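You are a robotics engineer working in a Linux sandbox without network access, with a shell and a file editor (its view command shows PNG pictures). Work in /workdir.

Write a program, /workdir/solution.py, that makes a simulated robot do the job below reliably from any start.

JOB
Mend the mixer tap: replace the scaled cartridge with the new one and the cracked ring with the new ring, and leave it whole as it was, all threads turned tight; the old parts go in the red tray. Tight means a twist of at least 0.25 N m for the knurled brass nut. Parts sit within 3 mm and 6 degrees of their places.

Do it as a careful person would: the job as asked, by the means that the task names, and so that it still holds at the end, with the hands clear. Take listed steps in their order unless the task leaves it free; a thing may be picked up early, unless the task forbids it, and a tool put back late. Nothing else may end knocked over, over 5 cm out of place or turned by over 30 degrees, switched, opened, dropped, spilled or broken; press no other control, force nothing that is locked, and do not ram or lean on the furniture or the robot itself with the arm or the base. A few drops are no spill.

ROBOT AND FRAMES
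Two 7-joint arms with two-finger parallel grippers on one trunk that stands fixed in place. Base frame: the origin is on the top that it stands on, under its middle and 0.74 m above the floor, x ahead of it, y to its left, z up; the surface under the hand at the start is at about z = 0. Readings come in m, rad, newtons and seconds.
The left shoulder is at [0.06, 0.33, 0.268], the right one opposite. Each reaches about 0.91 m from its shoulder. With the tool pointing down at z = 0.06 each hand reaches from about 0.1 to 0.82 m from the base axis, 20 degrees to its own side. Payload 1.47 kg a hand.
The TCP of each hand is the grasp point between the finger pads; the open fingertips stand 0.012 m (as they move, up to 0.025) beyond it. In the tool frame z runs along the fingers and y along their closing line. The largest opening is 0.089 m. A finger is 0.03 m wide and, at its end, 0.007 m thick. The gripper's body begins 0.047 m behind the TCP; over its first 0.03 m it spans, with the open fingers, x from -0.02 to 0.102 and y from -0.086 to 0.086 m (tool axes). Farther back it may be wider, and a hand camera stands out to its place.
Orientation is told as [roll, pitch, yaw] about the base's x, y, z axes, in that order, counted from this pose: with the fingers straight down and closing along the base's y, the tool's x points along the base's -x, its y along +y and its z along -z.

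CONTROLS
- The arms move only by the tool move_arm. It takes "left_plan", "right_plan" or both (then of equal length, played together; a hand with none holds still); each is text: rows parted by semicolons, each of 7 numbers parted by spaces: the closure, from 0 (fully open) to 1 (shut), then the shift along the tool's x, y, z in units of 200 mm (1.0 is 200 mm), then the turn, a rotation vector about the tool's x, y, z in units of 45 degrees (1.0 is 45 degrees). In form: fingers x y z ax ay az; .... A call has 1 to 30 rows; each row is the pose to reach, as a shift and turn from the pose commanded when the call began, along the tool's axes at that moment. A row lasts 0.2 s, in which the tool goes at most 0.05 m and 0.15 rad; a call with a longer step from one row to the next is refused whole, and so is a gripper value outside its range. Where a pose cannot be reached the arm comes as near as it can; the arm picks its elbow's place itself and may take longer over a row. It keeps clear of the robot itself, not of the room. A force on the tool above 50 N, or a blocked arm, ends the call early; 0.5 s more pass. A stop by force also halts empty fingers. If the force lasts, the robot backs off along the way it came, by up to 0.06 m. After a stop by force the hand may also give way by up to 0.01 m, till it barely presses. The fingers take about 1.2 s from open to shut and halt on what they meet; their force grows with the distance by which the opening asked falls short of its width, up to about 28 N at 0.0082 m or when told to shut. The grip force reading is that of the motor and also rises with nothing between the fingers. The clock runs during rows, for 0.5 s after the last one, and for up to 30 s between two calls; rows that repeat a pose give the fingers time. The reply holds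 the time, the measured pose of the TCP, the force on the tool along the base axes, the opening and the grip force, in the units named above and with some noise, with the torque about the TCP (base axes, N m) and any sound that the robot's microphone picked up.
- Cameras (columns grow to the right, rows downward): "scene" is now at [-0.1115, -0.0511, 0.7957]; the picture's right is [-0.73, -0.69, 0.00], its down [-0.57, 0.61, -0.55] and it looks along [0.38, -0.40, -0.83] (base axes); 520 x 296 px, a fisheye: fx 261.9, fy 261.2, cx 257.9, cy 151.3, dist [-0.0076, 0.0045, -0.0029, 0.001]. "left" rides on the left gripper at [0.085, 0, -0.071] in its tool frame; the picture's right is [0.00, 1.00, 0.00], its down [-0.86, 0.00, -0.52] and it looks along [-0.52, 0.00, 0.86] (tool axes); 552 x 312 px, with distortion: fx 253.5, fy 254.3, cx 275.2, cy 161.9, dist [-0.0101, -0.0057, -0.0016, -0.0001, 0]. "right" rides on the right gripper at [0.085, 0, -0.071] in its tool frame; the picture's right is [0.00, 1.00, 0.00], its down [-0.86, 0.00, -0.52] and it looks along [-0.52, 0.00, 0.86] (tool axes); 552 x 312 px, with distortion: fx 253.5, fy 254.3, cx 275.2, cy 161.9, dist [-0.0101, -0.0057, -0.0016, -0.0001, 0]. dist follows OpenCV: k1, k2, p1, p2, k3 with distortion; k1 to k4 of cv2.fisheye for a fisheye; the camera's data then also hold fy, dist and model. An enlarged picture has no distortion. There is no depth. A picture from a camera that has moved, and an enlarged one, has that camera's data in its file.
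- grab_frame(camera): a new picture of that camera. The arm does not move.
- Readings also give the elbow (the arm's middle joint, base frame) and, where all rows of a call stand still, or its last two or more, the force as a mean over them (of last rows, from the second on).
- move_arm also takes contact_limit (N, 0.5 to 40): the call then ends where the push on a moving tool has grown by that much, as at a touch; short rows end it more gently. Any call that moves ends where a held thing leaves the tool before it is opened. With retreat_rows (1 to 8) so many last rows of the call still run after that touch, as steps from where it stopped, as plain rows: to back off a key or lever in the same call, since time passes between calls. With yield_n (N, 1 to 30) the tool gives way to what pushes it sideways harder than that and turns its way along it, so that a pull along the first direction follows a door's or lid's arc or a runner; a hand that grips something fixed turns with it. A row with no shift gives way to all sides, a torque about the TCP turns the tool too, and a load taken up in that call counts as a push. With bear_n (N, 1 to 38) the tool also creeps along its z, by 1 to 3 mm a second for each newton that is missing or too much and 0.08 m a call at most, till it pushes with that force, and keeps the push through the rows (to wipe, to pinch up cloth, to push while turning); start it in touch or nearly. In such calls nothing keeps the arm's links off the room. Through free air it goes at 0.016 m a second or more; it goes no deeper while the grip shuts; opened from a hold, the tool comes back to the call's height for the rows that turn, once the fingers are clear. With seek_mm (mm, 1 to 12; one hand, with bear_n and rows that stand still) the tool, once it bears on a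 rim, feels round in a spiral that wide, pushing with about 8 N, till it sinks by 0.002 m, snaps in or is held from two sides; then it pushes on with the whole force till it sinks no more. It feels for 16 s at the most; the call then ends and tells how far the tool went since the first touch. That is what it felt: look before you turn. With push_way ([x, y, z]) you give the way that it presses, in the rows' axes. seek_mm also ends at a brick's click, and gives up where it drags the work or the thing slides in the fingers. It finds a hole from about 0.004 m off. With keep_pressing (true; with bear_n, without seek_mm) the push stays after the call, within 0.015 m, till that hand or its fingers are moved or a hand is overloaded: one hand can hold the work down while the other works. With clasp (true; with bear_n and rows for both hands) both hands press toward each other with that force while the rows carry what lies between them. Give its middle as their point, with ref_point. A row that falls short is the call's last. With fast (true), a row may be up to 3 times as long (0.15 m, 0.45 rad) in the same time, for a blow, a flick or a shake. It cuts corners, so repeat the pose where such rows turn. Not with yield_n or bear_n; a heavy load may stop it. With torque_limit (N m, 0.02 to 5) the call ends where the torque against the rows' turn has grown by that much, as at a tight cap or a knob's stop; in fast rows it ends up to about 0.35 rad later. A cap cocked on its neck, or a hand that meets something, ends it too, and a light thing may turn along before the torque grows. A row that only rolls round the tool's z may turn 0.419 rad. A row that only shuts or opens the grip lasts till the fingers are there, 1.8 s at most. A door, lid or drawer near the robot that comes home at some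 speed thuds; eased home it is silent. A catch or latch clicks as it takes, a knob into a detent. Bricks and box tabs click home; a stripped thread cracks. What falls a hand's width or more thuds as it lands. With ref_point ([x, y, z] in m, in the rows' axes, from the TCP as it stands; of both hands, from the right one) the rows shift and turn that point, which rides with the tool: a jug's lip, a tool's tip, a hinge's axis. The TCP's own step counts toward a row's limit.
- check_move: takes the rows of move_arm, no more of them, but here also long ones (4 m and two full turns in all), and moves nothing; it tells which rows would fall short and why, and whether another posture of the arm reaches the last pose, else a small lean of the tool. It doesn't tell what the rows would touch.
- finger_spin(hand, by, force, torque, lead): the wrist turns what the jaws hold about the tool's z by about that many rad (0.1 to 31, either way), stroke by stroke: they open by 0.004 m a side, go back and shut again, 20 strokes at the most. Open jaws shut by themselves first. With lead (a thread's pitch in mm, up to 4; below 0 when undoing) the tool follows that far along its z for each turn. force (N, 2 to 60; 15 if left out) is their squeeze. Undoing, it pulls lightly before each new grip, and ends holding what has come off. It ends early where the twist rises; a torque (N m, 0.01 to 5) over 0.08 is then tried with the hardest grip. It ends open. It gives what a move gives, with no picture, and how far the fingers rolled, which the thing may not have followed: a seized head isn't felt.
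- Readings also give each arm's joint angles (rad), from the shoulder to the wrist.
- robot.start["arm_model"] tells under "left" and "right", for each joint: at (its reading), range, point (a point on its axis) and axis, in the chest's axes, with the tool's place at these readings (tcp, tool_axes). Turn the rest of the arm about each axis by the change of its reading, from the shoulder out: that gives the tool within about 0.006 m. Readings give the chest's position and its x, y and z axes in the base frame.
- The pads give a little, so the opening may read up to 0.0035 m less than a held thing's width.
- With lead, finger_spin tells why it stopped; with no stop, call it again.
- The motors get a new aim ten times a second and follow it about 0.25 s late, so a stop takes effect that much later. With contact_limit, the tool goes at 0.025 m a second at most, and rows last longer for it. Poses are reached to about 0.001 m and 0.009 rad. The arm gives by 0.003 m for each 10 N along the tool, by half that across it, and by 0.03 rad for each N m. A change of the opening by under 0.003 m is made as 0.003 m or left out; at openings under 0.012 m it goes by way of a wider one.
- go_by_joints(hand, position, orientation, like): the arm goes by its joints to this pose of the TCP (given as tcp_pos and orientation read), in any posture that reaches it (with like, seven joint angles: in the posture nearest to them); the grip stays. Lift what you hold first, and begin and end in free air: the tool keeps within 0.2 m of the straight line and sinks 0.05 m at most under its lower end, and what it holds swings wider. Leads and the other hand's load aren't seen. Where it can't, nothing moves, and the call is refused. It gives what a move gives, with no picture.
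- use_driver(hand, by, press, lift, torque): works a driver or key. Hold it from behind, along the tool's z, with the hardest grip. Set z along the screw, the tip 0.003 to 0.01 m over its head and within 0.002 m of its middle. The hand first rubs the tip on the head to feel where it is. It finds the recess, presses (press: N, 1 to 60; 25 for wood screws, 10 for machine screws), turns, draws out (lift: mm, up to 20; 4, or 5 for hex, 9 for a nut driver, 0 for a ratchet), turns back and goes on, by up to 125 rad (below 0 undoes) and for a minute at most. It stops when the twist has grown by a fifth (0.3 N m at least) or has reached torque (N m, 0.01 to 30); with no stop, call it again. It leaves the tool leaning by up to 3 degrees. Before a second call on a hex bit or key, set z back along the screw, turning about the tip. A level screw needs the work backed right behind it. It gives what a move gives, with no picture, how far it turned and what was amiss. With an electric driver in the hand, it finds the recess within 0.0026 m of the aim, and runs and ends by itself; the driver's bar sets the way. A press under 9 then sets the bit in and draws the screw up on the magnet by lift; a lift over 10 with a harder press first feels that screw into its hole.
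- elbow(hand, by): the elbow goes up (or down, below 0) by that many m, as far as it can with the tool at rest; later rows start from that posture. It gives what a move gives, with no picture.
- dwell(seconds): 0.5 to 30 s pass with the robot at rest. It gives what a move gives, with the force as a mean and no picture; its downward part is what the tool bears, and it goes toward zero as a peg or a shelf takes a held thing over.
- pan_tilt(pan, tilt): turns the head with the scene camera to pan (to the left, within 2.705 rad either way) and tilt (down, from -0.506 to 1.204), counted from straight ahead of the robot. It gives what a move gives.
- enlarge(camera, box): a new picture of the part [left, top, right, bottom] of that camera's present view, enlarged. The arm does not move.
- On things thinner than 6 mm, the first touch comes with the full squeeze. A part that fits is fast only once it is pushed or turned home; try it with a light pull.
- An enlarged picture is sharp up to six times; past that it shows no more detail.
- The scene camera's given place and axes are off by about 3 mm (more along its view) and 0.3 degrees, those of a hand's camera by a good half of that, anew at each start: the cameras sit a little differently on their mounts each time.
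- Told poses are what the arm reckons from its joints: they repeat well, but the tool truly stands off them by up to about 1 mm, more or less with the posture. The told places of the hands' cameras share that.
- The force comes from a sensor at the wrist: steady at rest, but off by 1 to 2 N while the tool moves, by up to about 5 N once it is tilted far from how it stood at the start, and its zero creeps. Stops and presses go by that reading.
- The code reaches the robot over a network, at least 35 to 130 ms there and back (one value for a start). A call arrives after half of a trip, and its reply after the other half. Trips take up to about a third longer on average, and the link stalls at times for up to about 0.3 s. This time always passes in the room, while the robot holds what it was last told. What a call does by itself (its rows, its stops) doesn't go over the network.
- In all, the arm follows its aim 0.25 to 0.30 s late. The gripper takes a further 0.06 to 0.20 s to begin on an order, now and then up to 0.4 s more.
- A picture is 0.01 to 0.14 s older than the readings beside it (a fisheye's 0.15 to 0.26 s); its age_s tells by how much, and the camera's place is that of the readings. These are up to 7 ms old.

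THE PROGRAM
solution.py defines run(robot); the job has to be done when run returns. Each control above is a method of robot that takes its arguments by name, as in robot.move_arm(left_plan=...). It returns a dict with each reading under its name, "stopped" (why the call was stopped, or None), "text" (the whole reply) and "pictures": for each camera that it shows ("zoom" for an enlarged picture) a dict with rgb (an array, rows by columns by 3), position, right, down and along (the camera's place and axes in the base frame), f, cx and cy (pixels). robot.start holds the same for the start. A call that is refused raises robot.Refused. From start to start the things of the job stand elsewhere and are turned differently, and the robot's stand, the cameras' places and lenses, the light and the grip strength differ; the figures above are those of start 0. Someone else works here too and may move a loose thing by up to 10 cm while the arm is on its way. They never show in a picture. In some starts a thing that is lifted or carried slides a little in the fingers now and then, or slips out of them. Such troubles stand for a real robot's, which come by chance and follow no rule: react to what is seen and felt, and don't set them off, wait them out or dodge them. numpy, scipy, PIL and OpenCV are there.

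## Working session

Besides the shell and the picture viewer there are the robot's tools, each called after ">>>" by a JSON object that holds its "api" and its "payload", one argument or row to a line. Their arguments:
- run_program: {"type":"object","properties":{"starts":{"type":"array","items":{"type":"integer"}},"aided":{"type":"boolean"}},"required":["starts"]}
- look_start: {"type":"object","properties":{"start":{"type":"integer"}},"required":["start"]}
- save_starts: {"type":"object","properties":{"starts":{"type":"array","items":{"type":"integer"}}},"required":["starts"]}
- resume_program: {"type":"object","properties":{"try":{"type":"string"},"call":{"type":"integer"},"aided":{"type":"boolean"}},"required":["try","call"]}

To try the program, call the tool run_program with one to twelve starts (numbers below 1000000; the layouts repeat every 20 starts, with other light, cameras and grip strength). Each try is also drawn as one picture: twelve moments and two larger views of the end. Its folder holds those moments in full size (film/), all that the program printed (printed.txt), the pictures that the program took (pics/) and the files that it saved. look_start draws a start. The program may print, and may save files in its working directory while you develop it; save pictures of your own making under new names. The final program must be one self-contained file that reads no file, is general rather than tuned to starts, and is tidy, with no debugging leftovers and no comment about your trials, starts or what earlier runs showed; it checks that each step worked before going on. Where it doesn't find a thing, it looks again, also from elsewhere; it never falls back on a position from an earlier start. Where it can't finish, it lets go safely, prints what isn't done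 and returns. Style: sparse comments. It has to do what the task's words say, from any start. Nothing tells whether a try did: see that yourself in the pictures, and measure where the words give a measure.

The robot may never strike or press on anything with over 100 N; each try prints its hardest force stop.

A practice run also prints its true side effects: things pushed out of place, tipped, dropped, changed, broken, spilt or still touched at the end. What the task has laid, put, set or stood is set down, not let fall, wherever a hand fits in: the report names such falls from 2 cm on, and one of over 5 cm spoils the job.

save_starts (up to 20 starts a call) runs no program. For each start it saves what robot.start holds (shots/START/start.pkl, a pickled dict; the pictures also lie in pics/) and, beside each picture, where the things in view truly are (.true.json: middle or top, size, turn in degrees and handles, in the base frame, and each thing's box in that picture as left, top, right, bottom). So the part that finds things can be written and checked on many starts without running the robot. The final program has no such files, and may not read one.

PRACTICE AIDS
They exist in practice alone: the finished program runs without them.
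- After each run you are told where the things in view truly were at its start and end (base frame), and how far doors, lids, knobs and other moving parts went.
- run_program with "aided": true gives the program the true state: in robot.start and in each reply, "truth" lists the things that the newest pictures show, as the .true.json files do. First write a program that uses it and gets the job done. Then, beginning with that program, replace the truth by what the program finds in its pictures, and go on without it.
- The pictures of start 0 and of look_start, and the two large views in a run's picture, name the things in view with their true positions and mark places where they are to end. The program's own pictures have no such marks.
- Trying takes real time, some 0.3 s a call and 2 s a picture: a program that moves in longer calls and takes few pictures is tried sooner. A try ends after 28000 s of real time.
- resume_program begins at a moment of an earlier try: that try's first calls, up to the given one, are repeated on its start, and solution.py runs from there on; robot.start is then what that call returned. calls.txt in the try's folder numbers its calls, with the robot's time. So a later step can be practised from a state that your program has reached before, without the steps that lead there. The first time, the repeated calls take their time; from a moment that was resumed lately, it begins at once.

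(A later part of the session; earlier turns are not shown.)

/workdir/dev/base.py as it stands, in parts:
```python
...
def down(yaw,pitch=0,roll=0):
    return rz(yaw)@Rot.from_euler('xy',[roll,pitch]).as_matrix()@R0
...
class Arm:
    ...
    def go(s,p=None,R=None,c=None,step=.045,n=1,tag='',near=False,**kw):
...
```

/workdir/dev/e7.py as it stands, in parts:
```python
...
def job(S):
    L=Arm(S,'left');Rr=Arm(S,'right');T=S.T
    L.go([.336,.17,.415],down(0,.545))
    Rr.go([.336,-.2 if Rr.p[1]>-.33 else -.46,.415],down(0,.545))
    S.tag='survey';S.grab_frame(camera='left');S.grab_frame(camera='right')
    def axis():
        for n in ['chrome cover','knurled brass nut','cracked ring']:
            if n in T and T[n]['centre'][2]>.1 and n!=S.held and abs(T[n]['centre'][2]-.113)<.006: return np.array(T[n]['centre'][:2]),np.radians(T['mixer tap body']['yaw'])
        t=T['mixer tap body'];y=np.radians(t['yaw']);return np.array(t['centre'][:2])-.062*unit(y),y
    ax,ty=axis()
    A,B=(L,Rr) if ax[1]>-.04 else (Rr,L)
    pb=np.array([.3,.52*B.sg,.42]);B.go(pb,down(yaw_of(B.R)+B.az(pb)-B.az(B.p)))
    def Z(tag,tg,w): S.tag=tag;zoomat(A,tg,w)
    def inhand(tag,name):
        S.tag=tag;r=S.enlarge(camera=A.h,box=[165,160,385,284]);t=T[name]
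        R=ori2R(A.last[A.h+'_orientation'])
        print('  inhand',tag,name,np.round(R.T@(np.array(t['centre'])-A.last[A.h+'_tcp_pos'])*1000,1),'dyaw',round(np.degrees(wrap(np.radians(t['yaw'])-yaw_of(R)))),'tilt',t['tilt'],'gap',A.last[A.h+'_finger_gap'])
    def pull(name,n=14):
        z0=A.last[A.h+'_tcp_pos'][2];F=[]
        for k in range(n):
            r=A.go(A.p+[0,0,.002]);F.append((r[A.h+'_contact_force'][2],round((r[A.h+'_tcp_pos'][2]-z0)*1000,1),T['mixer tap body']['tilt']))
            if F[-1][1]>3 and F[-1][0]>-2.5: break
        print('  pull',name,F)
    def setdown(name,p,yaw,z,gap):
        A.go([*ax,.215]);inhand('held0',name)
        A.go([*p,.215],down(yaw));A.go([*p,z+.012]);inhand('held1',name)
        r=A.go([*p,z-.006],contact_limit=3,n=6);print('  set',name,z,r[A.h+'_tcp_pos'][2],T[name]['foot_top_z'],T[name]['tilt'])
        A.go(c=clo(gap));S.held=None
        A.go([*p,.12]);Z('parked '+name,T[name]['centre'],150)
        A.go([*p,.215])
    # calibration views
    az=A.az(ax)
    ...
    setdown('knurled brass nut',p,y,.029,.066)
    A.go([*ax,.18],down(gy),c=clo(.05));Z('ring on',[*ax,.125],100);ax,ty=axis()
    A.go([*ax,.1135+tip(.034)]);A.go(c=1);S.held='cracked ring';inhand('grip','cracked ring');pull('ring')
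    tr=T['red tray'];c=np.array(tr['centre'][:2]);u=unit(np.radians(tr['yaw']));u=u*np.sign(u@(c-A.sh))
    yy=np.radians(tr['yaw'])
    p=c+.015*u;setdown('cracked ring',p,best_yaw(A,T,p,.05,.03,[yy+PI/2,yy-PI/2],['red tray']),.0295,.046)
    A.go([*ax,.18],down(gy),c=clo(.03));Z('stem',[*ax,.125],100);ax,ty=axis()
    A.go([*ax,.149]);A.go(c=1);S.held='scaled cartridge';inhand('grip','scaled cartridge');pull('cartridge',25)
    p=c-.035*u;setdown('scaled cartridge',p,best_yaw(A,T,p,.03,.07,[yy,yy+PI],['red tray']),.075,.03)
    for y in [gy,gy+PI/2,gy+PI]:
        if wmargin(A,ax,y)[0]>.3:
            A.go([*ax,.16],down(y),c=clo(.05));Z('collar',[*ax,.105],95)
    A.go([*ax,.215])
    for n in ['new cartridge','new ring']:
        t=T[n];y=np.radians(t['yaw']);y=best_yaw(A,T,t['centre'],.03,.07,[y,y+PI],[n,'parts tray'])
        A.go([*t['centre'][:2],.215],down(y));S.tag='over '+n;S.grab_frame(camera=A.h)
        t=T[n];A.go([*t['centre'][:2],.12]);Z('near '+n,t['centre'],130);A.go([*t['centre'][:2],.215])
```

>>> {"api": "run_program", "payload": {
  "starts": [0,2,3,5],
  "aided": true
}}

```text
start 0: the program ran to its end; ended at 270 s after 133 calls; force stops 0; side effects: none; picture: runs/011_start0/film.png
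truly, at the start (base frame, m): mixer tap body middle [0.233, -0.371, 0.054], turned -100.0 degrees; new cartridge middle [0.262, -0.045, 0.037], turned -109.0 degrees; new ring middle [0.241, -0.112, 0.008], turned -109.0 degrees; chrome cover middle [0.244, -0.31, 0.113], turned -100.0 degrees; chrome lever middle [0.237, -0.345, 0.147], turned -100.0 degrees; scrap tray top [0.298, -0.698, 0.004], turned -53.0 degrees; leaflet middle [0.468, -0.294, 0.133], turned -86.0 degrees; parts tray middle [0.252, -0.079, 0.006], turned -109.0 degrees
truly, at the end (base frame, m): mixer tap body middle [0.232, -0.371, 0.054], turned -99.0 degrees; new cartridge middle [0.262, -0.045, 0.037], turned -109.0 degrees; new ring middle [0.241, -0.112, 0.008], turned -109.0 degrees; knurled brass nut middle [0.349, 0.04, 0.013], turned 136.0 degrees; chrome cover middle [0.12, -0.6, 0.018], turned -130.0 degrees; chrome lever middle [0.294, -0.594, 0.025], turned -101.0 degrees; scaled cartridge middle [0.279, -0.669, 0.037], turned 127.0 degrees; parts tray middle [0.252, -0.079, 0.006], turned -109.0 degrees; leaflet middle [0.468, -0.294, 0.133], turned -86.0 degrees
ld0 chrome lever [-34.9   0.4  13.8] dyaw 0 tilt 0 gap 0.038
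  inhand held1 chrome lever [-35.4  -0.5  13.6] dyaw 0 tilt 0 gap 0.038
  set chrome lever 0.028 0.0391 [0.011, 0.044] 3
  inhand grip chrome cover [ 0.5  0.3 14.8] dyaw 0 tilt 0 gap 0.0536
  pull cover [(-4.8, 0.0, 0), (-0.2, 4.3, 0)]
spot chrome cover (np.float64(0.025014456392603118), array([ 0.12, -0.6 ]), np.float64(-2.2689280275926285), np.float64(0.03641359249420459))
  inhand held0 chrome cover [ 0.5  0.2 14.4] dyaw 0 tilt 0 gap 0.0536
  inhand held1 chrome cover [ 0.3 -0.6 14.9] dyaw 0 tilt 0 gap 0.0536
  set chrome cover 0.032 0.0328 [0.0, 0.036] 0
spin t 137.3 r [0.2438, -0.3101, 0.1322] [0.003, 0.005, -0.148] F [-0.1, 0.3, -0.1] M [-0.04, -0.01, 0.0] gap 0.068 0.1 ['fingers rolled: -17.977', 'strokes: 6']
   T mixer tap body [0.232, -0.371, 0.054] -100.0 0 [0.0, 0.107]
   T knurled brass nut [0.243, -0.31, 0.116] -154.0 0 [0.103, 0.129]
spin t 184.1 r [0.2425, -0.3106, 0.1396] [0.009, 0.01, 0.728] F [-0.1, 0.2, -1.2] M [-0.02, 0.01, 0.0] gap 0.0456 27.4 ['fingers rolled: -8.203', 'strokes: 5', 'stopped: it has come off its thread and is still held']
   T mixer tap body [0.232, -0.371, 0.054] -99.0 0 [0.0, 0.107]
   T knurled brass nut [0.243, -0.31, 0.123] -83.0 1 [0.109, 0.136]
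  inhand grip knurled brass nut [-0.9 -0.  16.6] dyaw -125 tilt 1 gap 0.0456
spot knurled brass nut (np.float64(0.024020286888993853), array([0.35, 0.04]), np.float64(-1.7453292519943295), np.float64(0.0370699697762297))
  inhand held0 knurled brass nut [-0.7 -0.1 16.4] dyaw -125 tilt 1 gap 0.0456
  inhand held1 knurled brass nut [-1.6  0.1 17.6] dyaw -124 tilt 0 gap 0.0456
  set knurled brass nut 0.029 0.0295 [0.0, 0.026] 0
  inhand grip cracked ring [ 0.1  0.2 22.3] dyaw 0 tilt 0 gap 0.034
  pull ring [(-0.2, 2.0, 0), (-0.2, 4.1, 0)]
  inhand held0 cracked ring [ 0.2  0.1 22.1] dyaw 0 tilt 0 gap 0.034
  inhand held1 cracked ring [ 0.1  0.4 22.3] dyaw 0 tilt 0 gap 0.034
  set cracked ring 0.0295 0.03 [0.004, 0.012] 0
  inhand grip scaled cartridge [-0.2 -0.9 38.3] dyaw 1 tilt 1 gap 0.0092
  pull cartridge [(-5.3, 0.0, 0), (-10.1, 0.2, 0), (-11.9, 0.5, 0), (-11.8, 3.3, 0), (-11.4, 6.3, 0), (-11.5, 8.4, 0), (-9.7, 10.8, 0), (-11.6, 12.2, 0), (-7.0, 16.3, 0), (-6.7, 17.4, 0), (-0.4, 21.9, 0)]
  inhand held0 scaled cartridge [-0.2 -1.4 38.2] dyaw 0 tilt 0 gap 0.0092
  inhand held1 scaled cartridge [ 0.  -1.6 38.7] dyaw 0 tilt 0 gap 0.0092
  set scaled cartridge 0.075 0.0752 [0.004, 0.07] 0
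real 343.2881362438202

start 2: the program ran to its end; ended at 275 s after 135 calls; force stops 0; side effects: none; picture: runs/011_start2/film.png
truly, at the start (base frame, m): mixer tap body middle [0.405, 0.065, 0.054], turned -126.0 degrees; new cartridge middle [0.407, 0.344, 0.037], turned -88.0 degrees; new ring middle [0.411, 0.274, 0.008], turned -88.0 degrees; chrome cover middle [0.441, 0.115, 0.113], turned -126.0 degrees; chrome lever middle [0.42, 0.087, 0.147], turned -126.0 degrees; scrap tray top [0.344, -0.27, 0.004], turned -76.0 degrees; red tray middle [0.344, -0.27, 0.013], turned -76.0 degrees; parts tray middle [0.41, 0.309, 0.006], turned -88.0 degrees; leaflet middle [0.632, -0.025, 0.133], turned -89.0 degrees
truly, at the end (base frame, m): mixer tap body middle [0.403, 0.067, 0.054], turned -125.0 degrees; new cartridge middle [0.407, 0.344, 0.037], turned -88.0 degrees; new ring middle [0.411, 0.274, 0.008], turned -88.0 degrees; knurled brass nut middle [0.549, 0.309, 0.013], turned 96.0 degrees; chrome cover middle [0.22, 0.07, 0.018], turned -125.0 degrees; chrome lever middle [0.281, 0.172, 0.014], turned -125.0 degrees; scaled cartridge middle [0.336, -0.236, 0.037], turned 105.0 degrees; cracked ring middle [0.346, -0.285, 0.008], turned 29.0 degrees; scrap tray top [0.344, -0.27, 0.004], turned -76.0 degrees; parts tray middle [0.41, 0.309, 0.006], turned -88.0 degrees; leaflet middle [0.632, -0.025, 0.133], turned -89.0 degrees
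9946524398))
  inhand held0 chrome lever [-35.1   1.3  13.8] dyaw 0 tilt 1 gap 0.038
  inhand held1 chrome lever [-34.9   0.3  14.3] dyaw 0 tilt 1 gap 0.038
  set chrome lever 0.028 0.0284 [0.0, 0.029] 1
  inhand grip chrome cover [-0.1 -0.6 14.4] dyaw 1 tilt 0 gap 0.0536
  pull cover [(-2.2, 0.0, 0), (-0.2, 3.5, 0)]
spot chrome cover (np.float64(0.02830334411814375), array([0.22, 0.07]), np.float64(-2.199114857512855), np.float64(0.03695015991592461))
  inhand held0 chrome cover [-0.2  0.5 14.2] dyaw 1 tilt 0 gap 0.0536
  inhand held1 chrome cover [ 0.7 -0.2 13.8] dyaw 1 tilt 0 gap 0.0536
  set chrome cover 0.032 0.0321 [0.0, 0.036] 0
spin t 138.7 l [0.4393, 0.1182, 0.1313] [-0.004, 0.009, -0.955] F [0.3, 0.2, 0.1] M [-0.03, 0.04, 0.0] gap 0.0679 0.0 ['fingers rolled: -17.802', 'strokes: 6']
   T mixer tap body [0.403, 0.067, 0.054] -125.0 0 [0.0, 0.107]
   T knurled brass nut [0.438, 0.118, 0.116] 176.0 0 [0.103, 0.129]
spin t 183.6 l [0.4392, 0.1192, 0.1376] [-0.01, 0.012, -0.955] F [-0.2, 0.1, -0.9] M [-0.02, -0.02, -0.01] gap 0.0455 27.2 ['fingers rolled: -7.33', 'strokes: 5', 'stopped: it has come off its thread and is still held']
   T mixer tap body [0.403, 0.067, 0.054] -125.0 0 [0.0, 0.107]
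   T knurled brass nut [0.439, 0.118, 0.122] -163.0 1 [0.108, 0.136]
  inhand grip knurled brass nut [-1.1 -0.7 15.6] dyaw -108 tilt 1 gap 0.0455
spot knurled brass nut (np.float64(0.027808028109465782), array([0.55, 0.31]), np.float64(-2.722713633111154), np.float64(0.04035483253262712))
  inhand held0 knurled brass nut [-0.9 -0.9 14.8] dyaw -108 tilt 1 gap 0.0455
  inhand held1 knurled brass nut [-1.9  0.3 15.4] dyaw -108 tilt 0 gap 0.0455
  set knurled brass nut 0.029 0.0282 [0.0, 0.026] 0
  inhand grip cracked ring [ 0.2  0.2 21.8] dyaw 1 tilt 0 gap 0.0339
  pull ring [(0.3, 1.7, 0), (0.0, 3.6, 0)]
  inhand held0 cracked ring [ 0.   0.6 22.1] dyaw 1 tilt 0 gap 0.0339
  inhand held1 cracked ring [ 2.6 -0.  20.8] dyaw 15 tilt 0 gap 0.0336
  set cracked ring 0.0295 0.0292 [0.004, 0.012] 0
  inhand grip scaled cartridge [-0.6 -2.  38.3] dyaw 1 tilt 1 gap 0.0093
  pull cartridge [(-4.9, 0.0, 0), (-9.1, 0.3, 0), (-9.2, 2.5, 0), (-9.9, 4.6, 0), (-9.4, 7.2, 0), (-9.0, 9.1, 0), (-9.5, 11.2, 0), (-9.2, 13.2, 0), (-5.0, 17.4, 0), (-0.4, 21.0, 0)]
  inhand held0 scaled cartridge [ 0.2 -1.3 38.3] dyaw 1 tilt 0 gap 0.0093
  inhand held1 scaled cartridge [ 0.5 -0.7 37.5] dyaw 1 tilt 0 gap 0.0093
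  set scaled cartridge 0.075 0.0753 [0.004, 0.07] 0
real 332.94587898254395

start 3: the program ran to its end; ended at 245 s after 137 calls; force stops 0; side effects: none; picture: runs/011_start3/film.png
truly, at the start (base frame, m): mixer tap body middle [0.238, -0.255, 0.054], turned -133.0 degrees; new cartridge middle [0.335, 0.054, 0.037], turned -82.0 degrees; new ring middle [0.347, -0.015, 0.008], turned -82.0 degrees; chrome cover middle [0.28, -0.21, 0.113], turned -133.0 degrees; chrome lever middle [0.256, -0.235, 0.147], turned -133.0 degrees; leaflet middle [0.536, -0.15, 0.133], turned -89.0 degrees; parts tray middle [0.342, 0.02, 0.006], turned -82.0 degrees; red tray middle [0.256, -0.561, 0.013], turned -97.0 degrees
truly, at the end (base frame, m): mixer tap body middle [0.235, -0.257, 0.054], turned -132.0 degrees; new cartridge middle [0.335, 0.054, 0.037], turned -82.0 degrees; new ring middle [0.347, -0.015, 0.008], turned -82.0 degrees; knurled brass nut middle [0.19, 0.02, 0.013], turned -146.0 degrees; chrome cover middle [0.351, -0.38, 0.018], turned -132.0 degrees; chrome lever middle [0.157, -0.106, 0.014], turned -133.0 degrees; scaled cartridge middle [0.262, -0.527, 0.037], turned 83.0 degrees; scrap tray top [0.256, -0.561, 0.004], turned -97.0 degrees; parts tray middle [0.342, 0.02, 0.006], turned -82.0 degrees; leaflet middle [0.536, -0.15, 0.133], turned -89.0 degrees; red towel middle [0.399, 0.39, 0.023], its own corners [[0.438, 0.42, 0.006], [0.444, 0.507, 0.015], [0.411, 0.377, 0.056], [0.321, 0.273, 0.001]], 20% lying open
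 [-35.6   0.2  14.5] dyaw 0 tilt 0 gap 0.038
  inhand held1 chrome lever [-35.   -0.3  13.9] dyaw 0 tilt 0 gap 0.038
  set chrome lever 0.028 0.0281 [0.0, 0.028] 0
  inhand grip chrome cover [ 0.3  0.3 14.7] dyaw 1 tilt 0 gap 0.0536
  pull cover [(-4.2, 0.0, 0), (-10.1, 0.0, 0), (-1.4, 5.8, 0)]
spot chrome cover (np.float64(0.029489056342149753), array([ 0.35, -0.38]), np.float64(-2.321287905152458), np.float64(0.03552941838600811))
  inhand held0 chrome cover [-0.1  0.6 14.7] dyaw 1 tilt 0 gap 0.0536
  inhand held1 chrome cover [-0.2 -0.  15.1] dyaw 1 tilt 0 gap 0.0536
  set chrome cover 0.032 0.0323 [0.0, 0.036] 0
spin t 138.3 r [0.2781, -0.2105, 0.1326] [-0.007, -0.009, 0.225] F [-0.1, 0.3, -0.1] M [-0.05, -0.01, 0.02] gap 0.0689 0.1 ['fingers rolled: -17.977', 'strokes: 6']
   T mixer tap body [0.236, -0.257, 0.054] -132.0 0 [0.0, 0.107]
   T knurled brass nut [0.278, -0.211, 0.116] 180.0 0 [0.103, 0.129]
spin t 156.7 r [0.2776, -0.211, 0.1382] [-0.002, -0.005, 0.921] F [0.3, 0.4, -1.0] M [-0.06, 0.05, 0.01] gap 0.0451 27.5 ['fingers rolled: -3.84', 'strokes: 2', 'stopped: it has come off its thread and is still held']
   T mixer tap body [0.236, -0.257, 0.054] -132.0 0 [0.0, 0.107]
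   T knurled brass nut [0.278, -0.211, 0.122] 40.0 1 [0.108, 0.135]
  inhand grip knurled brass nut [-0.2 -0.3 16.2] dyaw -13 tilt 1 gap 0.0451
spot knurled brass nut (np.float64(0.02758417233209939), array([0.19, 0.02]), np.float64(-2.321287905152458), np.float64(0.04065651228607833))
  inhand held0 knurled brass nut [-0.1 -0.2 16.3] dyaw -13 tilt 1 gap 0.0451
  inhand held1 knurled brass nut [-0.5  0.5 16.3] dyaw -12 tilt 1 gap 0.0451
  set knurled brass nut 0.029 0.0296 [0.0, 0.027] 1
  inhand grip cracked ring [-0.7 -0.1 21.9] dyaw 1 tilt 0 gap 0.034
  pull ring [(-0.7, 1.8, 0), (-0.3, 4.0, 0)]
  inhand held0 cracked ring [-0.8 -0.  21.1] dyaw 1 tilt 0 gap 0.034
  inhand held1 cracked ring [-0.2 -0.3 21.1] dyaw 0 tilt 0 gap 0.034
  set cracked ring 0.0295 0.0298 [0.004, 0.012] 0
  inhand grip scaled cartridge [-0.5 -1.2 38.5] dyaw 1 tilt 0 gap 0.0092
  pull cartridge [(-5.6, 0.0, 0), (-9.6, 0.1, 0), (-13.3, 0.6, 0), (-13.9, 1.6, 0), (-14.2, 3.2, 0), (-13.4, 5.1, 0), (-14.0, 7.2, 0), (-14.0, 8.9, 0), (-13.1, 11.8, 0), (-13.8, 13.1, 0), (-0.9, 22.3, 0)]
  inhand held0 scaled cartridge [ 0.1 -1.3 38.9] dyaw 0 tilt 0 gap 0.0092
  inhand held1 scaled cartridge [ 0.9 -2.  38.9] dyaw 0 tilt 0 gap 0.0088
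  set scaled cartridge 0.075 0.0754 [0.004, 0.07] 0
real 305.669634103775

start 5: the program crashed; ended at 177 s after 81 calls; force stops 0; side effects: mixer old ring is still touched; picture: runs/011_start5/film.png
truly, at the start (base frame, m): mixer tap body middle [0.26, 0.007, 0.054], turned -74.0 degrees; new cartridge middle [0.387, 0.334, 0.037], turned -67.0 degrees; new ring middle [0.416, 0.27, 0.008], turned -67.0 degrees; chrome cover middle [0.243, 0.067, 0.113], turned -74.0 degrees; chrome lever middle [0.253, 0.033, 0.147], turned -74.0 degrees; scrap tray top [0.363, -0.3, 0.004], turned -99.0 degrees; leaflet middle [0.572, -0.102, 0.133], turned -86.0 degrees; red tray middle [0.363, -0.3, 0.013], turned -99.0 degrees; parts tray middle [0.402, 0.302, 0.006], turned -67.0 degrees
truly, at the end (base frame, m): mixer tap body middle [0.259, 0.008, 0.054], turned -73.0 degrees; new cartridge middle [0.387, 0.334, 0.037], turned -67.0 degrees; new ring middle [0.416, 0.27, 0.008], turned -67.0 degrees; chrome cover middle [0.38, -0.12, 0.018], turned -43.0 degrees; chrome lever middle [0.145, -0.126, 0.014], turned -134.0 degrees; scaled cartridge middle [0.24, 0.067, 0.111], turned -73.0 degrees; cracked ring middle [0.357, -0.298, 0.194], turned 2.0 degrees; scrap tray top [0.363, -0.3, 0.004], turned -99.0 degrees; red tray middle [0.363, -0.3, 0.013], turned -99.0 degrees; leaflet middle [0.572, -0.102, 0.133], turned -86.0 degrees
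095071845), np.float64(0.03479926385724862))
  inhand held0 knurled brass nut [-0.2  0.4 16.4] dyaw 127 tilt 1 gap 0.0456
  inhand held1 knurled brass nut [-0.2 -0.4 15.9] dyaw 126 tilt 1 gap 0.0456
  set knurled brass nut 0.029 0.0291 [0.0, 0.026] 0
  inhand grip cracked ring [ 1.   0.  21.9] dyaw -179 tilt 0 gap 0.034
  pull ring [(0.3, 2.4, 0), (-0.1, 4.3, 0)]
  inhand held0 cracked ring [ 1.8  0.  21.6] dyaw -179 tilt 0 gap 0.034
FAIL t 176.7 l [0.3562, -0.2983, 0.2155] [-0.002, -0.001, 2.948] F [0.9, 0.2, -0.2] M [-0.03, 0.11, 0.0] gap 0.0337 27.9 ['left hand out of reach, approached as far as the arm can: row 9 (row 9: the arm is stretch']
real 233.6981325149536
Traceback (most recent call last):
  File "solution.py", line 138, in run
    try: job(S)
         ~~~^^^
  File "solution.py", line 200, in job
    p=c+.015*u;setdown('cracked ring',p,best_yaw(A,T,p,.05,.03,[yy+PI/2,yy-PI/2],['red tray']),.0295,.046)
               ~~~~~~~^^^^^^^^^^^^^^^^^^^^^^^^^^^^^^^^^^^^^^^^^^^^^^^^^^^^^^^^^^^^^^^^^^^^^^^^^^^^^^^^^^^^
  File "solution.py", line 165, in setdown
    A.go([*p,.215],down(yaw));A.go([*p,z+.012]);inhand('held1',name)
    ~~~~^^^^^^^^^^^^^^^^^^^^^
  File "solution.py", line 45, in go
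    show(r,s.h,'FAIL');raise RuntimeError(r['text'])
                       ^^^^^^^^^^^^^^^^^^^^^^^^^^^^^
RuntimeError: t: 176.7
left_tcp_pos: [0.3562, -0.2983, 0.2155]
left_orientation: [-0.002, -0.001, 2.948]
left_contact_force: [0.9, 0.2, -0.2]
left_moment: [-0.03, 0.11, 0.0]
left_finger_gap: 0.0337
left_finger_force: 27.9
left_joint angles: [1.051, 1.082, 0.36, 0.435, -0.318, 1.649, 1.005]
left_elbow: [0.184, 0.076, 0.362]
left hand out of reach, approached as far as the arm can: row 9 (row 9: the arm is stretched; short by 0.016 m and 0.035 rad)
right_tcp_pos: [0.2997, -0.5203, 0.4208]
right_orientation: [-0.002, 0.0, -1.112]
right_contact_force: [0.6, 0.0, 0.3]
right_moment: [0.01, 0.09, 0.0]
right_finger_gap: 0.0887
right_finger_force: 0.0
right_joint angles: [0.538, -0.799, -0.648, 1.932, -0.469, 1.864, -2.122]
right_elbow: [-0.0789, -0.4501, 0.502]
left joints allow a turn about the tool's z of: [4.014, -2.094]
chest position: [-0.0001, -0.0, 0.268]
chest axes: [[1.0, 0.0, 0.0], [0.0, 1.0, 0.0], [0.0, 0.0, 1.0]]
head pan, tilt: [0.236, 1.065]
```

```bash
cd /workdir/runs; for d in 011_start*; do echo $d; grep -h "pull lever\|MOVED" $d/printed.txt | cut -c1-220; done; ls 011_start0; df -h . | tail -1; du -sh .
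cat > /workdir/dev/dat.py <<'E'
import pickle,cv2,numpy as np,glob
def load(run):
    D=pickle.load(open(f'/workdir/runs/{run}/data.pkl','rb'))
    for d in D: d['pic']['rgb']=cv2.imdecode(d['pic']['rgb'],1)
    return D
def mont(ims,cols,out='/workdir/pics/m.png',sc=1,labels=None):
    ims=[cv2.resize(i,None,fx=sc,fy=sc,interpolation=cv2.INTER_AREA) if sc!=1 else i for i in ims]
    ims=[np.dstack([i]*3) if i.ndim==2 else i for i in ims]
    h=max(i.shape[0] for i in ims);w=max(i.shape[1] for i in ims)
    W=np.zeros((h*((len(ims)+cols-1)//cols),w*cols,3),np.uint8)
    for k,i in enumerate(ims):
        y,x=(k//cols)*h,(k%cols)*w
        W[y:y+i.shape[0],x:x+i.shape[1]]=np.clip(i,0,255)
        if labels: cv2.putText(W,labels[k],(x+2,y+11),0,.4,(255,255,0),1)
    cv2.imwrite(out,W[...,::-1])
E
cd /workdir/dev; python3 -c "
from dat import *
ims=[]
for r in ['011_start0','011_start2','011_start3','011_start5']:
    ims+=[d['pic']['rgb'] for d in load(r) if d['tag'] in('survey','hover')]
mont(ims,3)"
```

```text
011_start0
  pull lever [(-4.0, 0.0, 0), (-8.5, 0.0, 0), (-0.7, 5.7, 0)]
011_start2
  pull lever [(-3.6, 0.0, 0), (-7.8, 0.0, 0), (-11.1, 0.0, 0), (-13.9, 0.0, 0), (-16.6, 0.2, 0), (-0.3, 12.1, 0)]
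011_start3
  pull lever [(-4.8, 0.0, 0), (-9.4, 0.0, 0), (-13.1, 0.4, 0), (-16.3, 0.4, 0), (0.2, 10.2, 0)]
011_start5
  pull lever [(-4.4, 0.0, 0), (-9.4, 0.0, 0), (-13.4, 0.3, 0), (-0.9, 7.4, 0)]
calls.txt
data.pkl
film
film.png
pics
printed.txt
solution.py
/dev/vda        252G  1.5G   80G   2% /
120M	.
```

View /workdir/pics/m.png

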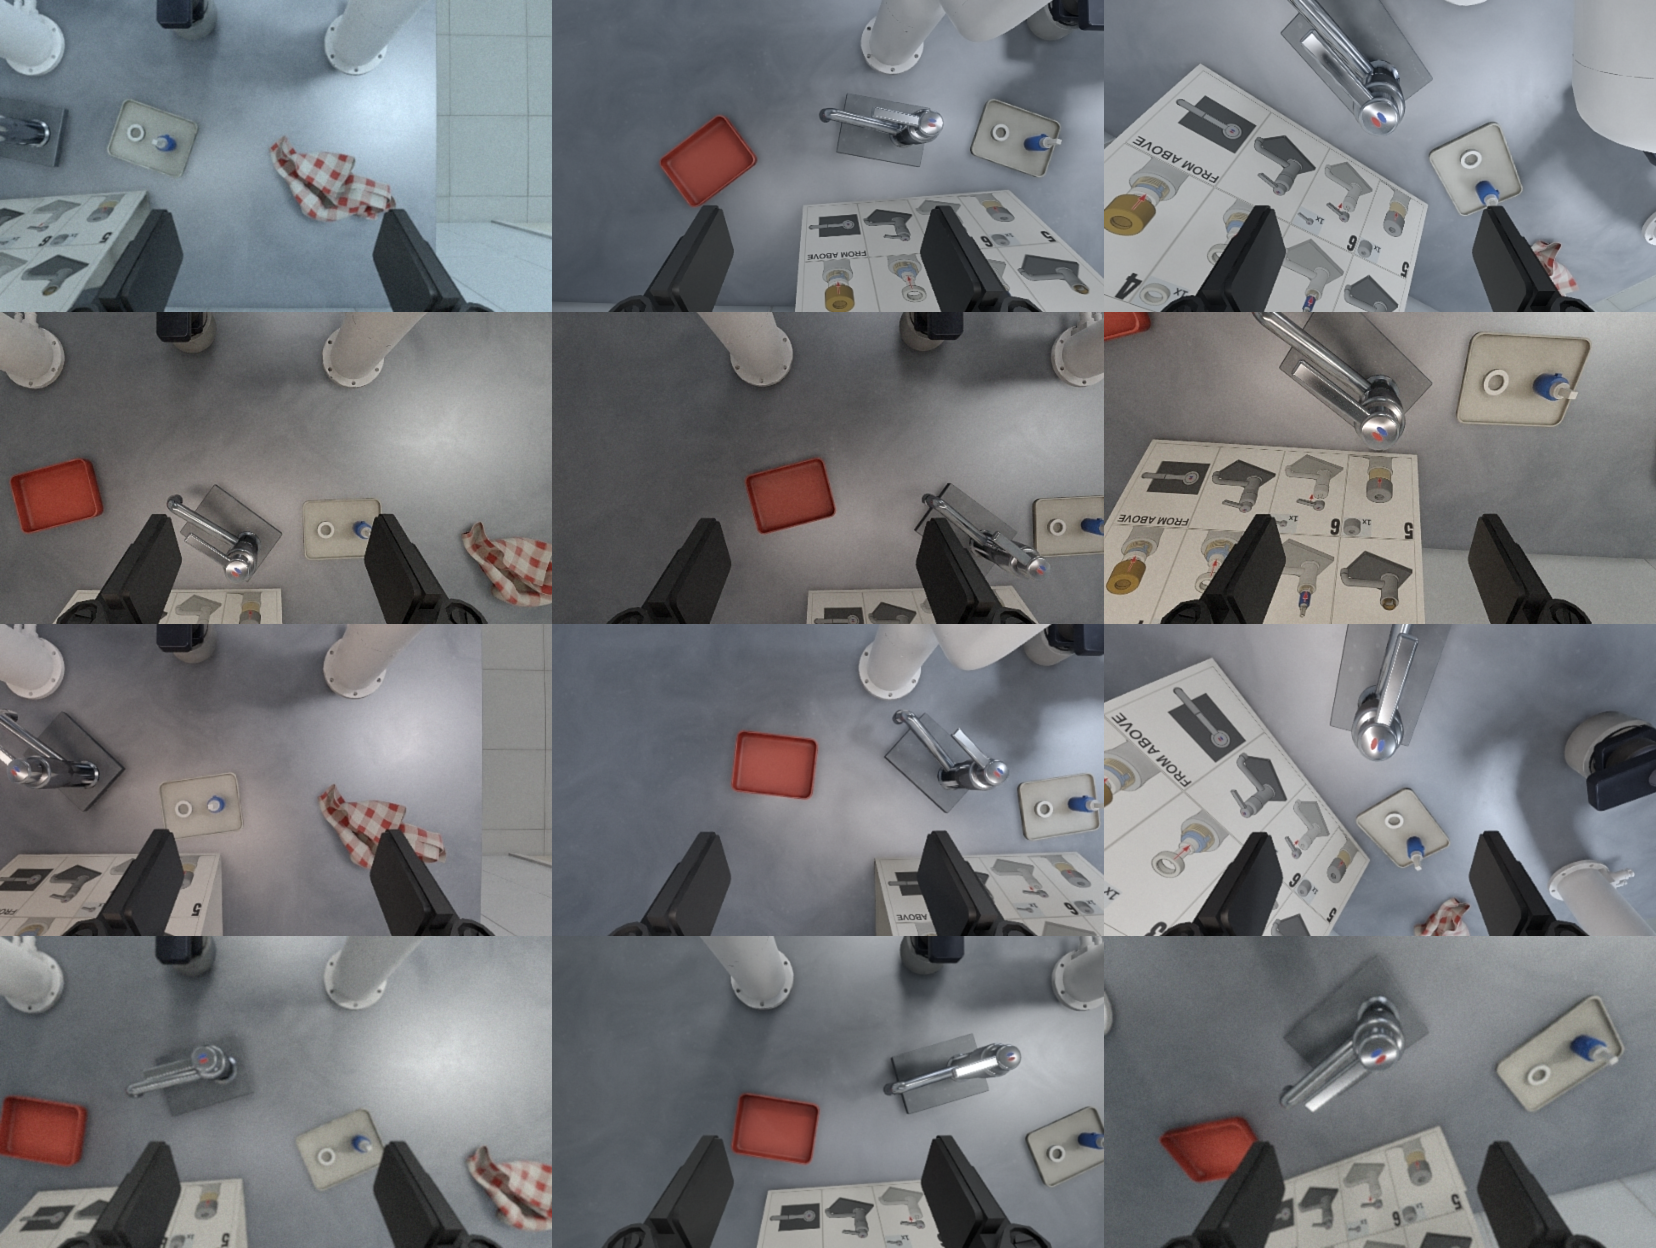

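```bash
cd /workdir; python3 - <<'E'
s=open('dev/e7.py').read()
s=s.replace("L.go([.336,.17,.415],down(0,.545))","L.go([.42,.17,.43],down(0,.545))").replace("Rr.go([.336,-.2 if Rr.p[1]>-.33 else -.46,.415],down(0,.545))","Rr.go([.42,-.2 if Rr.p[1]>-.33 else -.44,.43],down(0,.545))")
s=s.replace("        A.go([*p,.215],down(yaw));A.go([*p,z+.012])","        q=A.sh+(p-A.sh)*min(1,.64/np.linalg.norm(p-A.sh))\n        A.go([*q,.215],down(yaw));A.go([*p,z+.012])")
s=s.replace("        A.go([*p,.215])\n    # cal","        A.go([*q,.215])\n    # cal")
s=s.replace("p=c+.015*u;","p=c+.005*u;").replace("p=c-.035*u;","p=c-.042*u;")
s=s.replace("    ax,ty=axis()\n    A,B","    if 'red tray' not in T: t=T['scrap tray'];T['red tray']=dict(centre=t['top'][:2]+[.013],size=[.16,.12,.025],yaw=t['yaw'],foot_top_z=[0,.025])\n    ax,ty=axis()\n    A,B")
s=s.replace("    A.go([*ax,.215])\n    for n in","""    ax,ty=axis();A.go([*ax,.16],down(gy),c=0);A.go([*ax,.1]);A.go(c=1);S.held='mixer tap body';print('body gap',A.last[A.h+'_finger_gap']);p0=A.p.copy()
    pull('tap',12);A.go(p0);A.go(c=0);S.held=None
    A.go([*ax,.215])
    for n in""")
open('dev/e7.py','w').write(s)
E
cat dev/base.py dev/plan.py dev/e7.py > solution.py
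```

```text
(no output)
```

>>> {"api": "run_program", "payload": {
  "starts": [4,6,7,8,9,10,11,12,13,14,15,16],
  "aided": true
}}

```text
start 4: the program ran to its end; ended at 278 s after 155 calls; force stops 0; side effects: none; picture: runs/012_start4/film.png
truly, at the start (base frame, m): mixer tap body middle [0.23, -0.192, 0.054], turned -116.0 degrees; new cartridge middle [0.261, 0.148, 0.037], turned -86.0 degrees; new ring middle [0.268, 0.078, 0.008], turned -86.0 degrees; chrome cover middle [0.257, -0.137, 0.113], turned -116.0 degrees; chrome lever middle [0.242, -0.168, 0.147], turned -116.0 degrees; leaflet middle [0.473, -0.22, 0.133], turned -85.0 degrees; red tray middle [0.247, -0.453, 0.013], turned -101.0 degrees; parts tray middle [0.265, 0.113, 0.006], turned -86.0 degrees
truly, at the end (base frame, m): mixer tap body middle [0.231, -0.191, 0.054], turned -116.0 degrees; new cartridge middle [0.261, 0.148, 0.037], turned -86.0 degrees; new ring middle [0.268, 0.078, 0.008], turned -86.0 degrees; knurled brass nut middle [0.38, -0.549, 0.013], turned -158.0 degrees; chrome cover middle [0.43, 0.1, 0.018], turned -116.0 degrees; chrome lever middle [0.132, -0.01, 0.014], turned -145.0 degrees; scaled cartridge middle [0.253, -0.412, 0.037], turned -101.0 degrees; cracked ring middle [0.246, -0.457, 0.008], turned 169.0 degrees; scrap tray top [0.247, -0.453, 0.004], turned -101.0 degrees; parts tray middle [0.265, 0.113, 0.006], turned -86.0 degrees; leaflet middle [0.473, -0.22, 0.133], turned -85.0 degrees; red towel middle [0.349, 0.49, 0.023], its own corners [[0.388, 0.52, 0.006], [0.394, 0.607, 0.015], [0.361, 0.477, 0.056], [0.271, 0.373, 0.001]], 20% lying open
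  pull cover [(-5.0, 0.0, 0), (-10.2, 0.0, 0), (-0.5, 6.1, 0)]
spot chrome cover (np.float64(0.026155340594460397), array([0.43, 0.1 ]), np.float64(-2.0245819323134224), np.float64(0.037530000327508514))
  inhand held0 chrome cover [ 0.   0.4 13.3] dyaw 0 tilt 0 gap 0.0536
  inhand held1 chrome cover [-0.2  0.2 13.6] dyaw 0 tilt 0 gap 0.0536
  set chrome cover 0.032 0.0317 [0.0, 0.036] 0
spin t 147.9 r [0.2557, -0.1378, 0.1317] [0.01, 0.004, 0.508] F [-0.2, 0.3, -0.2] M [-0.02, -0.04, 0.0] gap 0.0676 0.2 ['fingers rolled: -17.977', 'strokes: 6']
   T mixer tap body [0.229, -0.194, 0.054] -116.0 0 [0.0, 0.107]
   T knurled brass nut [0.256, -0.138, 0.116] -164.0 0 [0.103, 0.129]
spin t 166.4 r [0.2554, -0.1383, 0.1377] [0.012, -0.002, 1.204] F [-0.1, 0.2, -1.0] M [-0.03, -0.03, -0.01] gap 0.0452 27.3 ['fingers rolled: -3.84', 'strokes: 2', 'stopped: it has come off its thread and is still held']
   T mixer tap body [0.229, -0.194, 0.054] -116.0 0 [0.0, 0.107]
   T knurled brass nut [0.255, -0.138, 0.122] 57.0 1 [0.108, 0.136]
  inhand grip knurled brass nut [-0.1  0.3 15.7] dyaw -12 tilt 1 gap 0.0452
spot knurled brass nut (np.float64(0.02156872908725785), array([ 0.38, -0.55]), np.float64(-2.548180707911721), np.float64(0.035830869234296306))
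  inhand held0 knurled brass nut [ 0.   0.  16.2] dyaw -12 tilt 1 gap 0.0452
  inhand held1 knurled brass nut [-0.5 -0.5 16.6] dyaw -12 tilt 1 gap 0.0452
  set knurled brass nut 0.029 0.0289 [0.0, 0.026] 0
  inhand grip cracked ring [-0.3 -0.4 22.2] dyaw 0 tilt 0 gap 0.0339
  pull ring [(0.0, 2.0, 0), (-0.2, 4.2, 0)]
  inhand held0 cracked ring [ 0.2  0.2 22.3] dyaw 0 tilt 0 gap 0.0339
  inhand held1 cracked ring [-0.2 -0.5 21.7] dyaw 0 tilt 1 gap 0.0339
  set cracked ring 0.0295 0.0302 [0.004, 0.012] 0
  inhand grip scaled cartridge [-0.2 -2.  39.6] dyaw 0 tilt 0 gap 0.0093
  pull cartridge [(-5.1, 0.1, 0), (-9.0, 0.6, 0), (-9.5, 2.8, 0), (-10.0, 5.0, 0), (-9.5, 6.9, 0), (-9.5, 9.3, 0), (-9.5, 10.4, 0), (-9.6, 12.2, 0), (-5.0, 16.4, 0), (-5.5, 17.9, 0), (0.1, 21.0, 0)]
  inhand held0 scaled cartridge [-0.2 -1.5 39.8] dyaw 0 tilt 0 gap 0.0087
  inhand held1 scaled cartridge [-0.6 -1.7 39.8] dyaw 0 tilt 0 gap 0.0087
  set scaled cartridge 0.075 0.0764 [0.004, 0.07] 0
body gap 0.0528
  pull tap [(-4.5, 0.0, 0), (-8.8, 0.2, 0), (-11.2, 0.1, 0), (-14.4, 0.4, 0), (-17.7, 1.3, 0), (-21.5, 2.4, 1), (-22.0, 5.2, 2), (-21.4, 7.5, 2), (-22.1, 8.6, 3), (-22.1, 10.8, 3), (-22.2, 12.8, 4), (-22.2, 14.9, 4)]
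real 420.9860258102417

start 6: the program ran to its end; ended at 274 s after 154 calls; force stops 0; side effects: none; picture: runs/012_start6/film.png
truly, at the start (base frame, m): mixer tap body middle [0.255, -0.184, 0.054], turned -94.0 degrees; new cartridge middle [0.244, 0.088, 0.037], turned -97.0 degrees; new ring middle [0.237, 0.018, 0.008], turned -97.0 degrees; chrome cover middle [0.26, -0.122, 0.113], turned -94.0 degrees; chrome lever middle [0.257, -0.157, 0.147], turned -94.0 degrees; leaflet middle [0.459, -0.196, 0.133], turned -87.0 degrees; parts tray middle [0.241, 0.053, 0.006], turned -97.0 degrees; red tray middle [0.271, -0.569, 0.013], turned -95.0 degrees
truly, at the end (base frame, m): mixer tap body middle [0.255, -0.181, 0.054], turned -94.0 degrees; new cartridge middle [0.244, 0.088, 0.037], turned -97.0 degrees; new ring middle [0.237, 0.018, 0.008], turned -97.0 degrees; knurled brass nut middle [0.441, -0.549, 0.013], turned -87.0 degrees; chrome cover middle [0.29, 0.19, 0.018], turned -94.0 degrees; chrome lever middle [0.38, 0.102, 0.014], turned -124.0 degrees; scaled cartridge middle [0.276, -0.526, 0.037], turned 85.0 degrees; scrap tray top [0.271, -0.569, 0.004], turned -95.0 degrees; parts tray middle [0.241, 0.053, 0.006], turned -97.0 degrees; leaflet middle [0.459, -0.196, 0.133], turned -87.0 degrees; red towel middle [0.349, 0.44, 0.023], its own corners [[0.388, 0.47, 0.006], [0.394, 0.557, 0.015], [0.361, 0.427, 0.056], [0.271, 0.323, 0.001]], 20% lying open
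tilt 0 gap 0.0536
  pull cover [(-3.4, 0.0, 0), (-8.4, 0.0, 0), (0.7, 4.4, 0)]
spot chrome cover (np.float64(0.02554725092335558), array([0.29, 0.19]), np.float64(-1.6406094968746698), np.float64(0.03495042060171406))
  inhand held0 chrome cover [-0.5  0.3 14.3] dyaw 0 tilt 0 gap 0.0536
  inhand held1 chrome cover [-0.6 -0.3 13.9] dyaw 0 tilt 0 gap 0.0536
  set chrome cover 0.032 0.0323 [0.0, 0.036] 0
spin t 141.4 r [0.2597, -0.1223, 0.1313] [-0.011, 0.002, 0.523] F [0.0, -0.2, 0.2] M [0.02, 0.0, 0.01] gap 0.068 0.2 ['fingers rolled: -17.977', 'strokes: 6']
   T mixer tap body [0.255, -0.184, 0.054] -94.0 0 [0.0, 0.107]
   T knurled brass nut [0.26, -0.122, 0.116] -144.0 0 [0.103, 0.129]
spin t 159.6 r [0.2593, -0.1222, 0.1373] [-0.01, 0.01, 1.225] F [0.3, -0.4, -0.9] M [0.06, 0.03, 0.01] gap 0.0456 27.6 ['fingers rolled: -3.84', 'strokes: 2', 'stopped: it has come off its thread and is still held']
   T mixer tap body [0.255, -0.184, 0.054] -94.0 0 [0.0, 0.107]
   T knurled brass nut [0.259, -0.122, 0.123] 77.0 1 [0.109, 0.136]
  inhand grip knurled brass nut [-0.2  0.5 14.3] dyaw 7 tilt 1 gap 0.0456
spot knurled brass nut (np.float64(0.021070692766687937), array([ 0.44, -0.55]), np.float64(-1.6406094968746698), np.float64(0.03504224151961061))
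  inhand held0 knurled brass nut [ 0.4  0.6 14.4] dyaw 7 tilt 1 gap 0.0456
  inhand held1 knurled brass nut [ 0.1 -0.1 14.6] dyaw 7 tilt 1 gap 0.0456
  set knurled brass nut 0.029 0.0278 [0.0, 0.026] 0
  inhand grip cracked ring [ 0.2  0.3 23.1] dyaw 0 tilt 0 gap 0.034
  pull ring [(-0.7, 1.5, 0), (0.0, 3.5, 0)]
  inhand held0 cracked ring [-0.5  0.  21.9] dyaw 0 tilt 0 gap 0.034
  inhand held1 cracked ring [-0.8 -0.6 22.6] dyaw -1 tilt 0 gap 0.034
  set cracked ring 0.0295 0.031 [0.004, 0.012] 0
  inhand grip scaled cartridge [ 0.1 -1.  39.3] dyaw 0 tilt 1 gap 0.0092
  pull cartridge [(-1.9, 0.0, 0), (-6.7, 0.1, 0), (-10.0, 0.6, 0), (-10.2, 2.5, 0), (-10.9, 4.3, 0), (-10.4, 6.1, 0), (-10.5, 7.7, 0), (-9.8, 9.6, 0), (-10.5, 11.9, 0), (-6.7, 14.2, 0), (0.1, 22.1, 0)]
  inhand held0 scaled cartridge [-0.5 -1.8 39.2] dyaw 0 tilt 0 gap 0.0092
  inhand held1 scaled cartridge [-0.6 -1.6 39.3] dyaw 0 tilt 0 gap 0.0092
  set scaled cartridge 0.075 0.0762 [0.004, 0.07] 0
body gap 0.0528
  pull tap [(-5.1, 0.1, 0), (-8.6, 0.2, 0), (-13.3, 0.3, 0), (-17.0, 0.7, 0), (-20.0, 1.7, 0), (-21.7, 3.5, 1), (-21.5, 5.3, 2), (-22.1, 8.2, 2), (-22.0, 9.6, 3), (-22.0, 12.3, 3), (-22.4, 13.5, 4), (-22.3, 15.6, 4)]
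real 407.30300998687744

start 7: the program ran to its end; ended at 261 s after 150 calls; force stops 0; side effects: none; picture: runs/012_start7/film.png
truly, at the start (base frame, m): mixer tap body middle [0.3, -0.299, 0.054], turned -100.0 degrees; new cartridge middle [0.346, 0.019, 0.037], turned -99.0 degrees; new ring middle [0.337, -0.051, 0.008], turned -99.0 degrees; chrome cover middle [0.311, -0.238, 0.113], turned -100.0 degrees; chrome lever middle [0.305, -0.272, 0.147], turned -100.0 degrees; scrap tray top [0.401, -0.558, 0.004], turned -107.0 degrees; leaflet middle [0.56, -0.166, 0.133], turned -99.0 degrees; parts tray middle [0.342, -0.016, 0.006], turned -99.0 degrees; red tray middle [0.401, -0.558, 0.013], turned -107.0 degrees
truly, at the end (base frame, m): mixer tap body middle [0.302, -0.296, 0.054], turned -99.0 degrees; new cartridge middle [0.346, 0.019, 0.037], turned -99.0 degrees; new ring middle [0.337, -0.051, 0.008], turned -99.0 degrees; knurled brass nut middle [0.231, -0.539, 0.013], turned -74.0 degrees; chrome cover middle [0.181, 0.001, 0.018], turned -69.0 degrees; chrome lever middle [0.17, -0.117, 0.014], turned -129.0 degrees; scaled cartridge middle [0.412, -0.517, 0.037], turned -106.0 degrees; cracked ring middle [0.399, -0.564, 0.008], turned 164.0 degrees; scrap tray top [0.401, -0.558, 0.004], turned -107.0 degrees; parts tray middle [0.342, -0.016, 0.006], turned -99.0 degrees; leaflet middle [0.56, -0.166, 0.133], turned -99.0 degrees; red towel middle [0.448, 0.391, 0.023], its own corners [[0.488, 0.42, 0.006], [0.494, 0.508, 0.015], [0.461, 0.377, 0.056], [0.371, 0.273, 0.001]], 20% lying open
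  0.  14.5] dyaw 1 tilt 0 gap 0.0534
  pull cover [(-2.5, 0.0, 0), (-7.7, 0.0, 0), (0.1, 5.1, 0)]
spot chrome cover (np.float64(0.026340702114921302), array([1.80000000e-01, 5.55111512e-16]), np.float64(-1.2217304763960306), np.float64(0.03674695769557976))
  inhand held0 chrome cover [ 0.2  0.3 13.5] dyaw 1 tilt 0 gap 0.0534
  inhand held1 chrome cover [-0.4  0.3 14.4] dyaw 1 tilt 0 gap 0.0534
  set chrome cover 0.032 0.0321 [0.0, 0.036] 0
spin t 138.8 r [0.31, -0.2376, 0.1326] [0.001, -0.004, 0.089] F [0.2, 0.1, 0.2] M [-0.03, 0.03, 0.0] gap 0.0683 0.0 ['fingers rolled: -17.977', 'strokes: 6']
   T mixer tap body [0.3, -0.299, 0.054] -99.0 0 [0.0, 0.107]
   T knurled brass nut [0.31, -0.238, 0.116] -149.0 0 [0.103, 0.129]
spin t 157.3 r [0.3108, -0.2372, 0.1379] [-0.004, 0.0, 0.784] F [-0.2, 0.0, -1.2] M [-0.02, -0.03, 0.0] gap 0.046 27.6 ['fingers rolled: -3.84', 'strokes: 2', 'stopped: it has come off its thread and is still held']
   T mixer tap body [0.3, -0.299, 0.054] -99.0 0 [0.0, 0.107]
   T knurled brass nut [0.31, -0.237, 0.121] 71.0 0 [0.108, 0.134]
  inhand grip knurled brass nut [ 0.4  0.8 16.9] dyaw 26 tilt 0 gap 0.046
spot knurled brass nut (np.float64(0.025449863369643378), array([ 0.23, -0.54]), np.float64(-1.7453292519943295), np.float64(0.03482235503408352))
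  inhand held0 knurled brass nut [ 0.4 -0.4 16.5] dyaw 26 tilt 0 gap 0.046
  inhand held1 knurled brass nut [ 1.3 -0.2 16.5] dyaw 26 tilt 0 gap 0.046
  set knurled brass nut 0.029 0.0298 [0.0, 0.026] 0
  inhand grip cracked ring [ 0.3  0.1 21.8] dyaw 1 tilt 0 gap 0.0339
  pull ring [(0.0, 2.2, 0), (-0.3, 4.1, 0)]
  inhand held0 cracked ring [ 1.  -0.1 21.5] dyaw 1 tilt 0 gap 0.0339
  inhand held1 cracked ring [ 0.1  1.  21.7] dyaw 1 tilt 0 gap 0.0339
  set cracked ring 0.0295 0.0295 [0.004, 0.012] 0
  inhand grip scaled cartridge [-0.6 -1.5 37.9] dyaw 1 tilt 1 gap 0.0094
  pull cartridge [(-5.3, 0.1, 0), (-6.7, 1.8, 0), (-6.4, 3.8, 0), (-6.5, 5.9, 0), (-7.0, 7.8, 0), (-6.7, 9.8, 0), (-7.0, 11.8, 0), (-4.0, 17.0, 0), (-0.5, 20.3, 0)]
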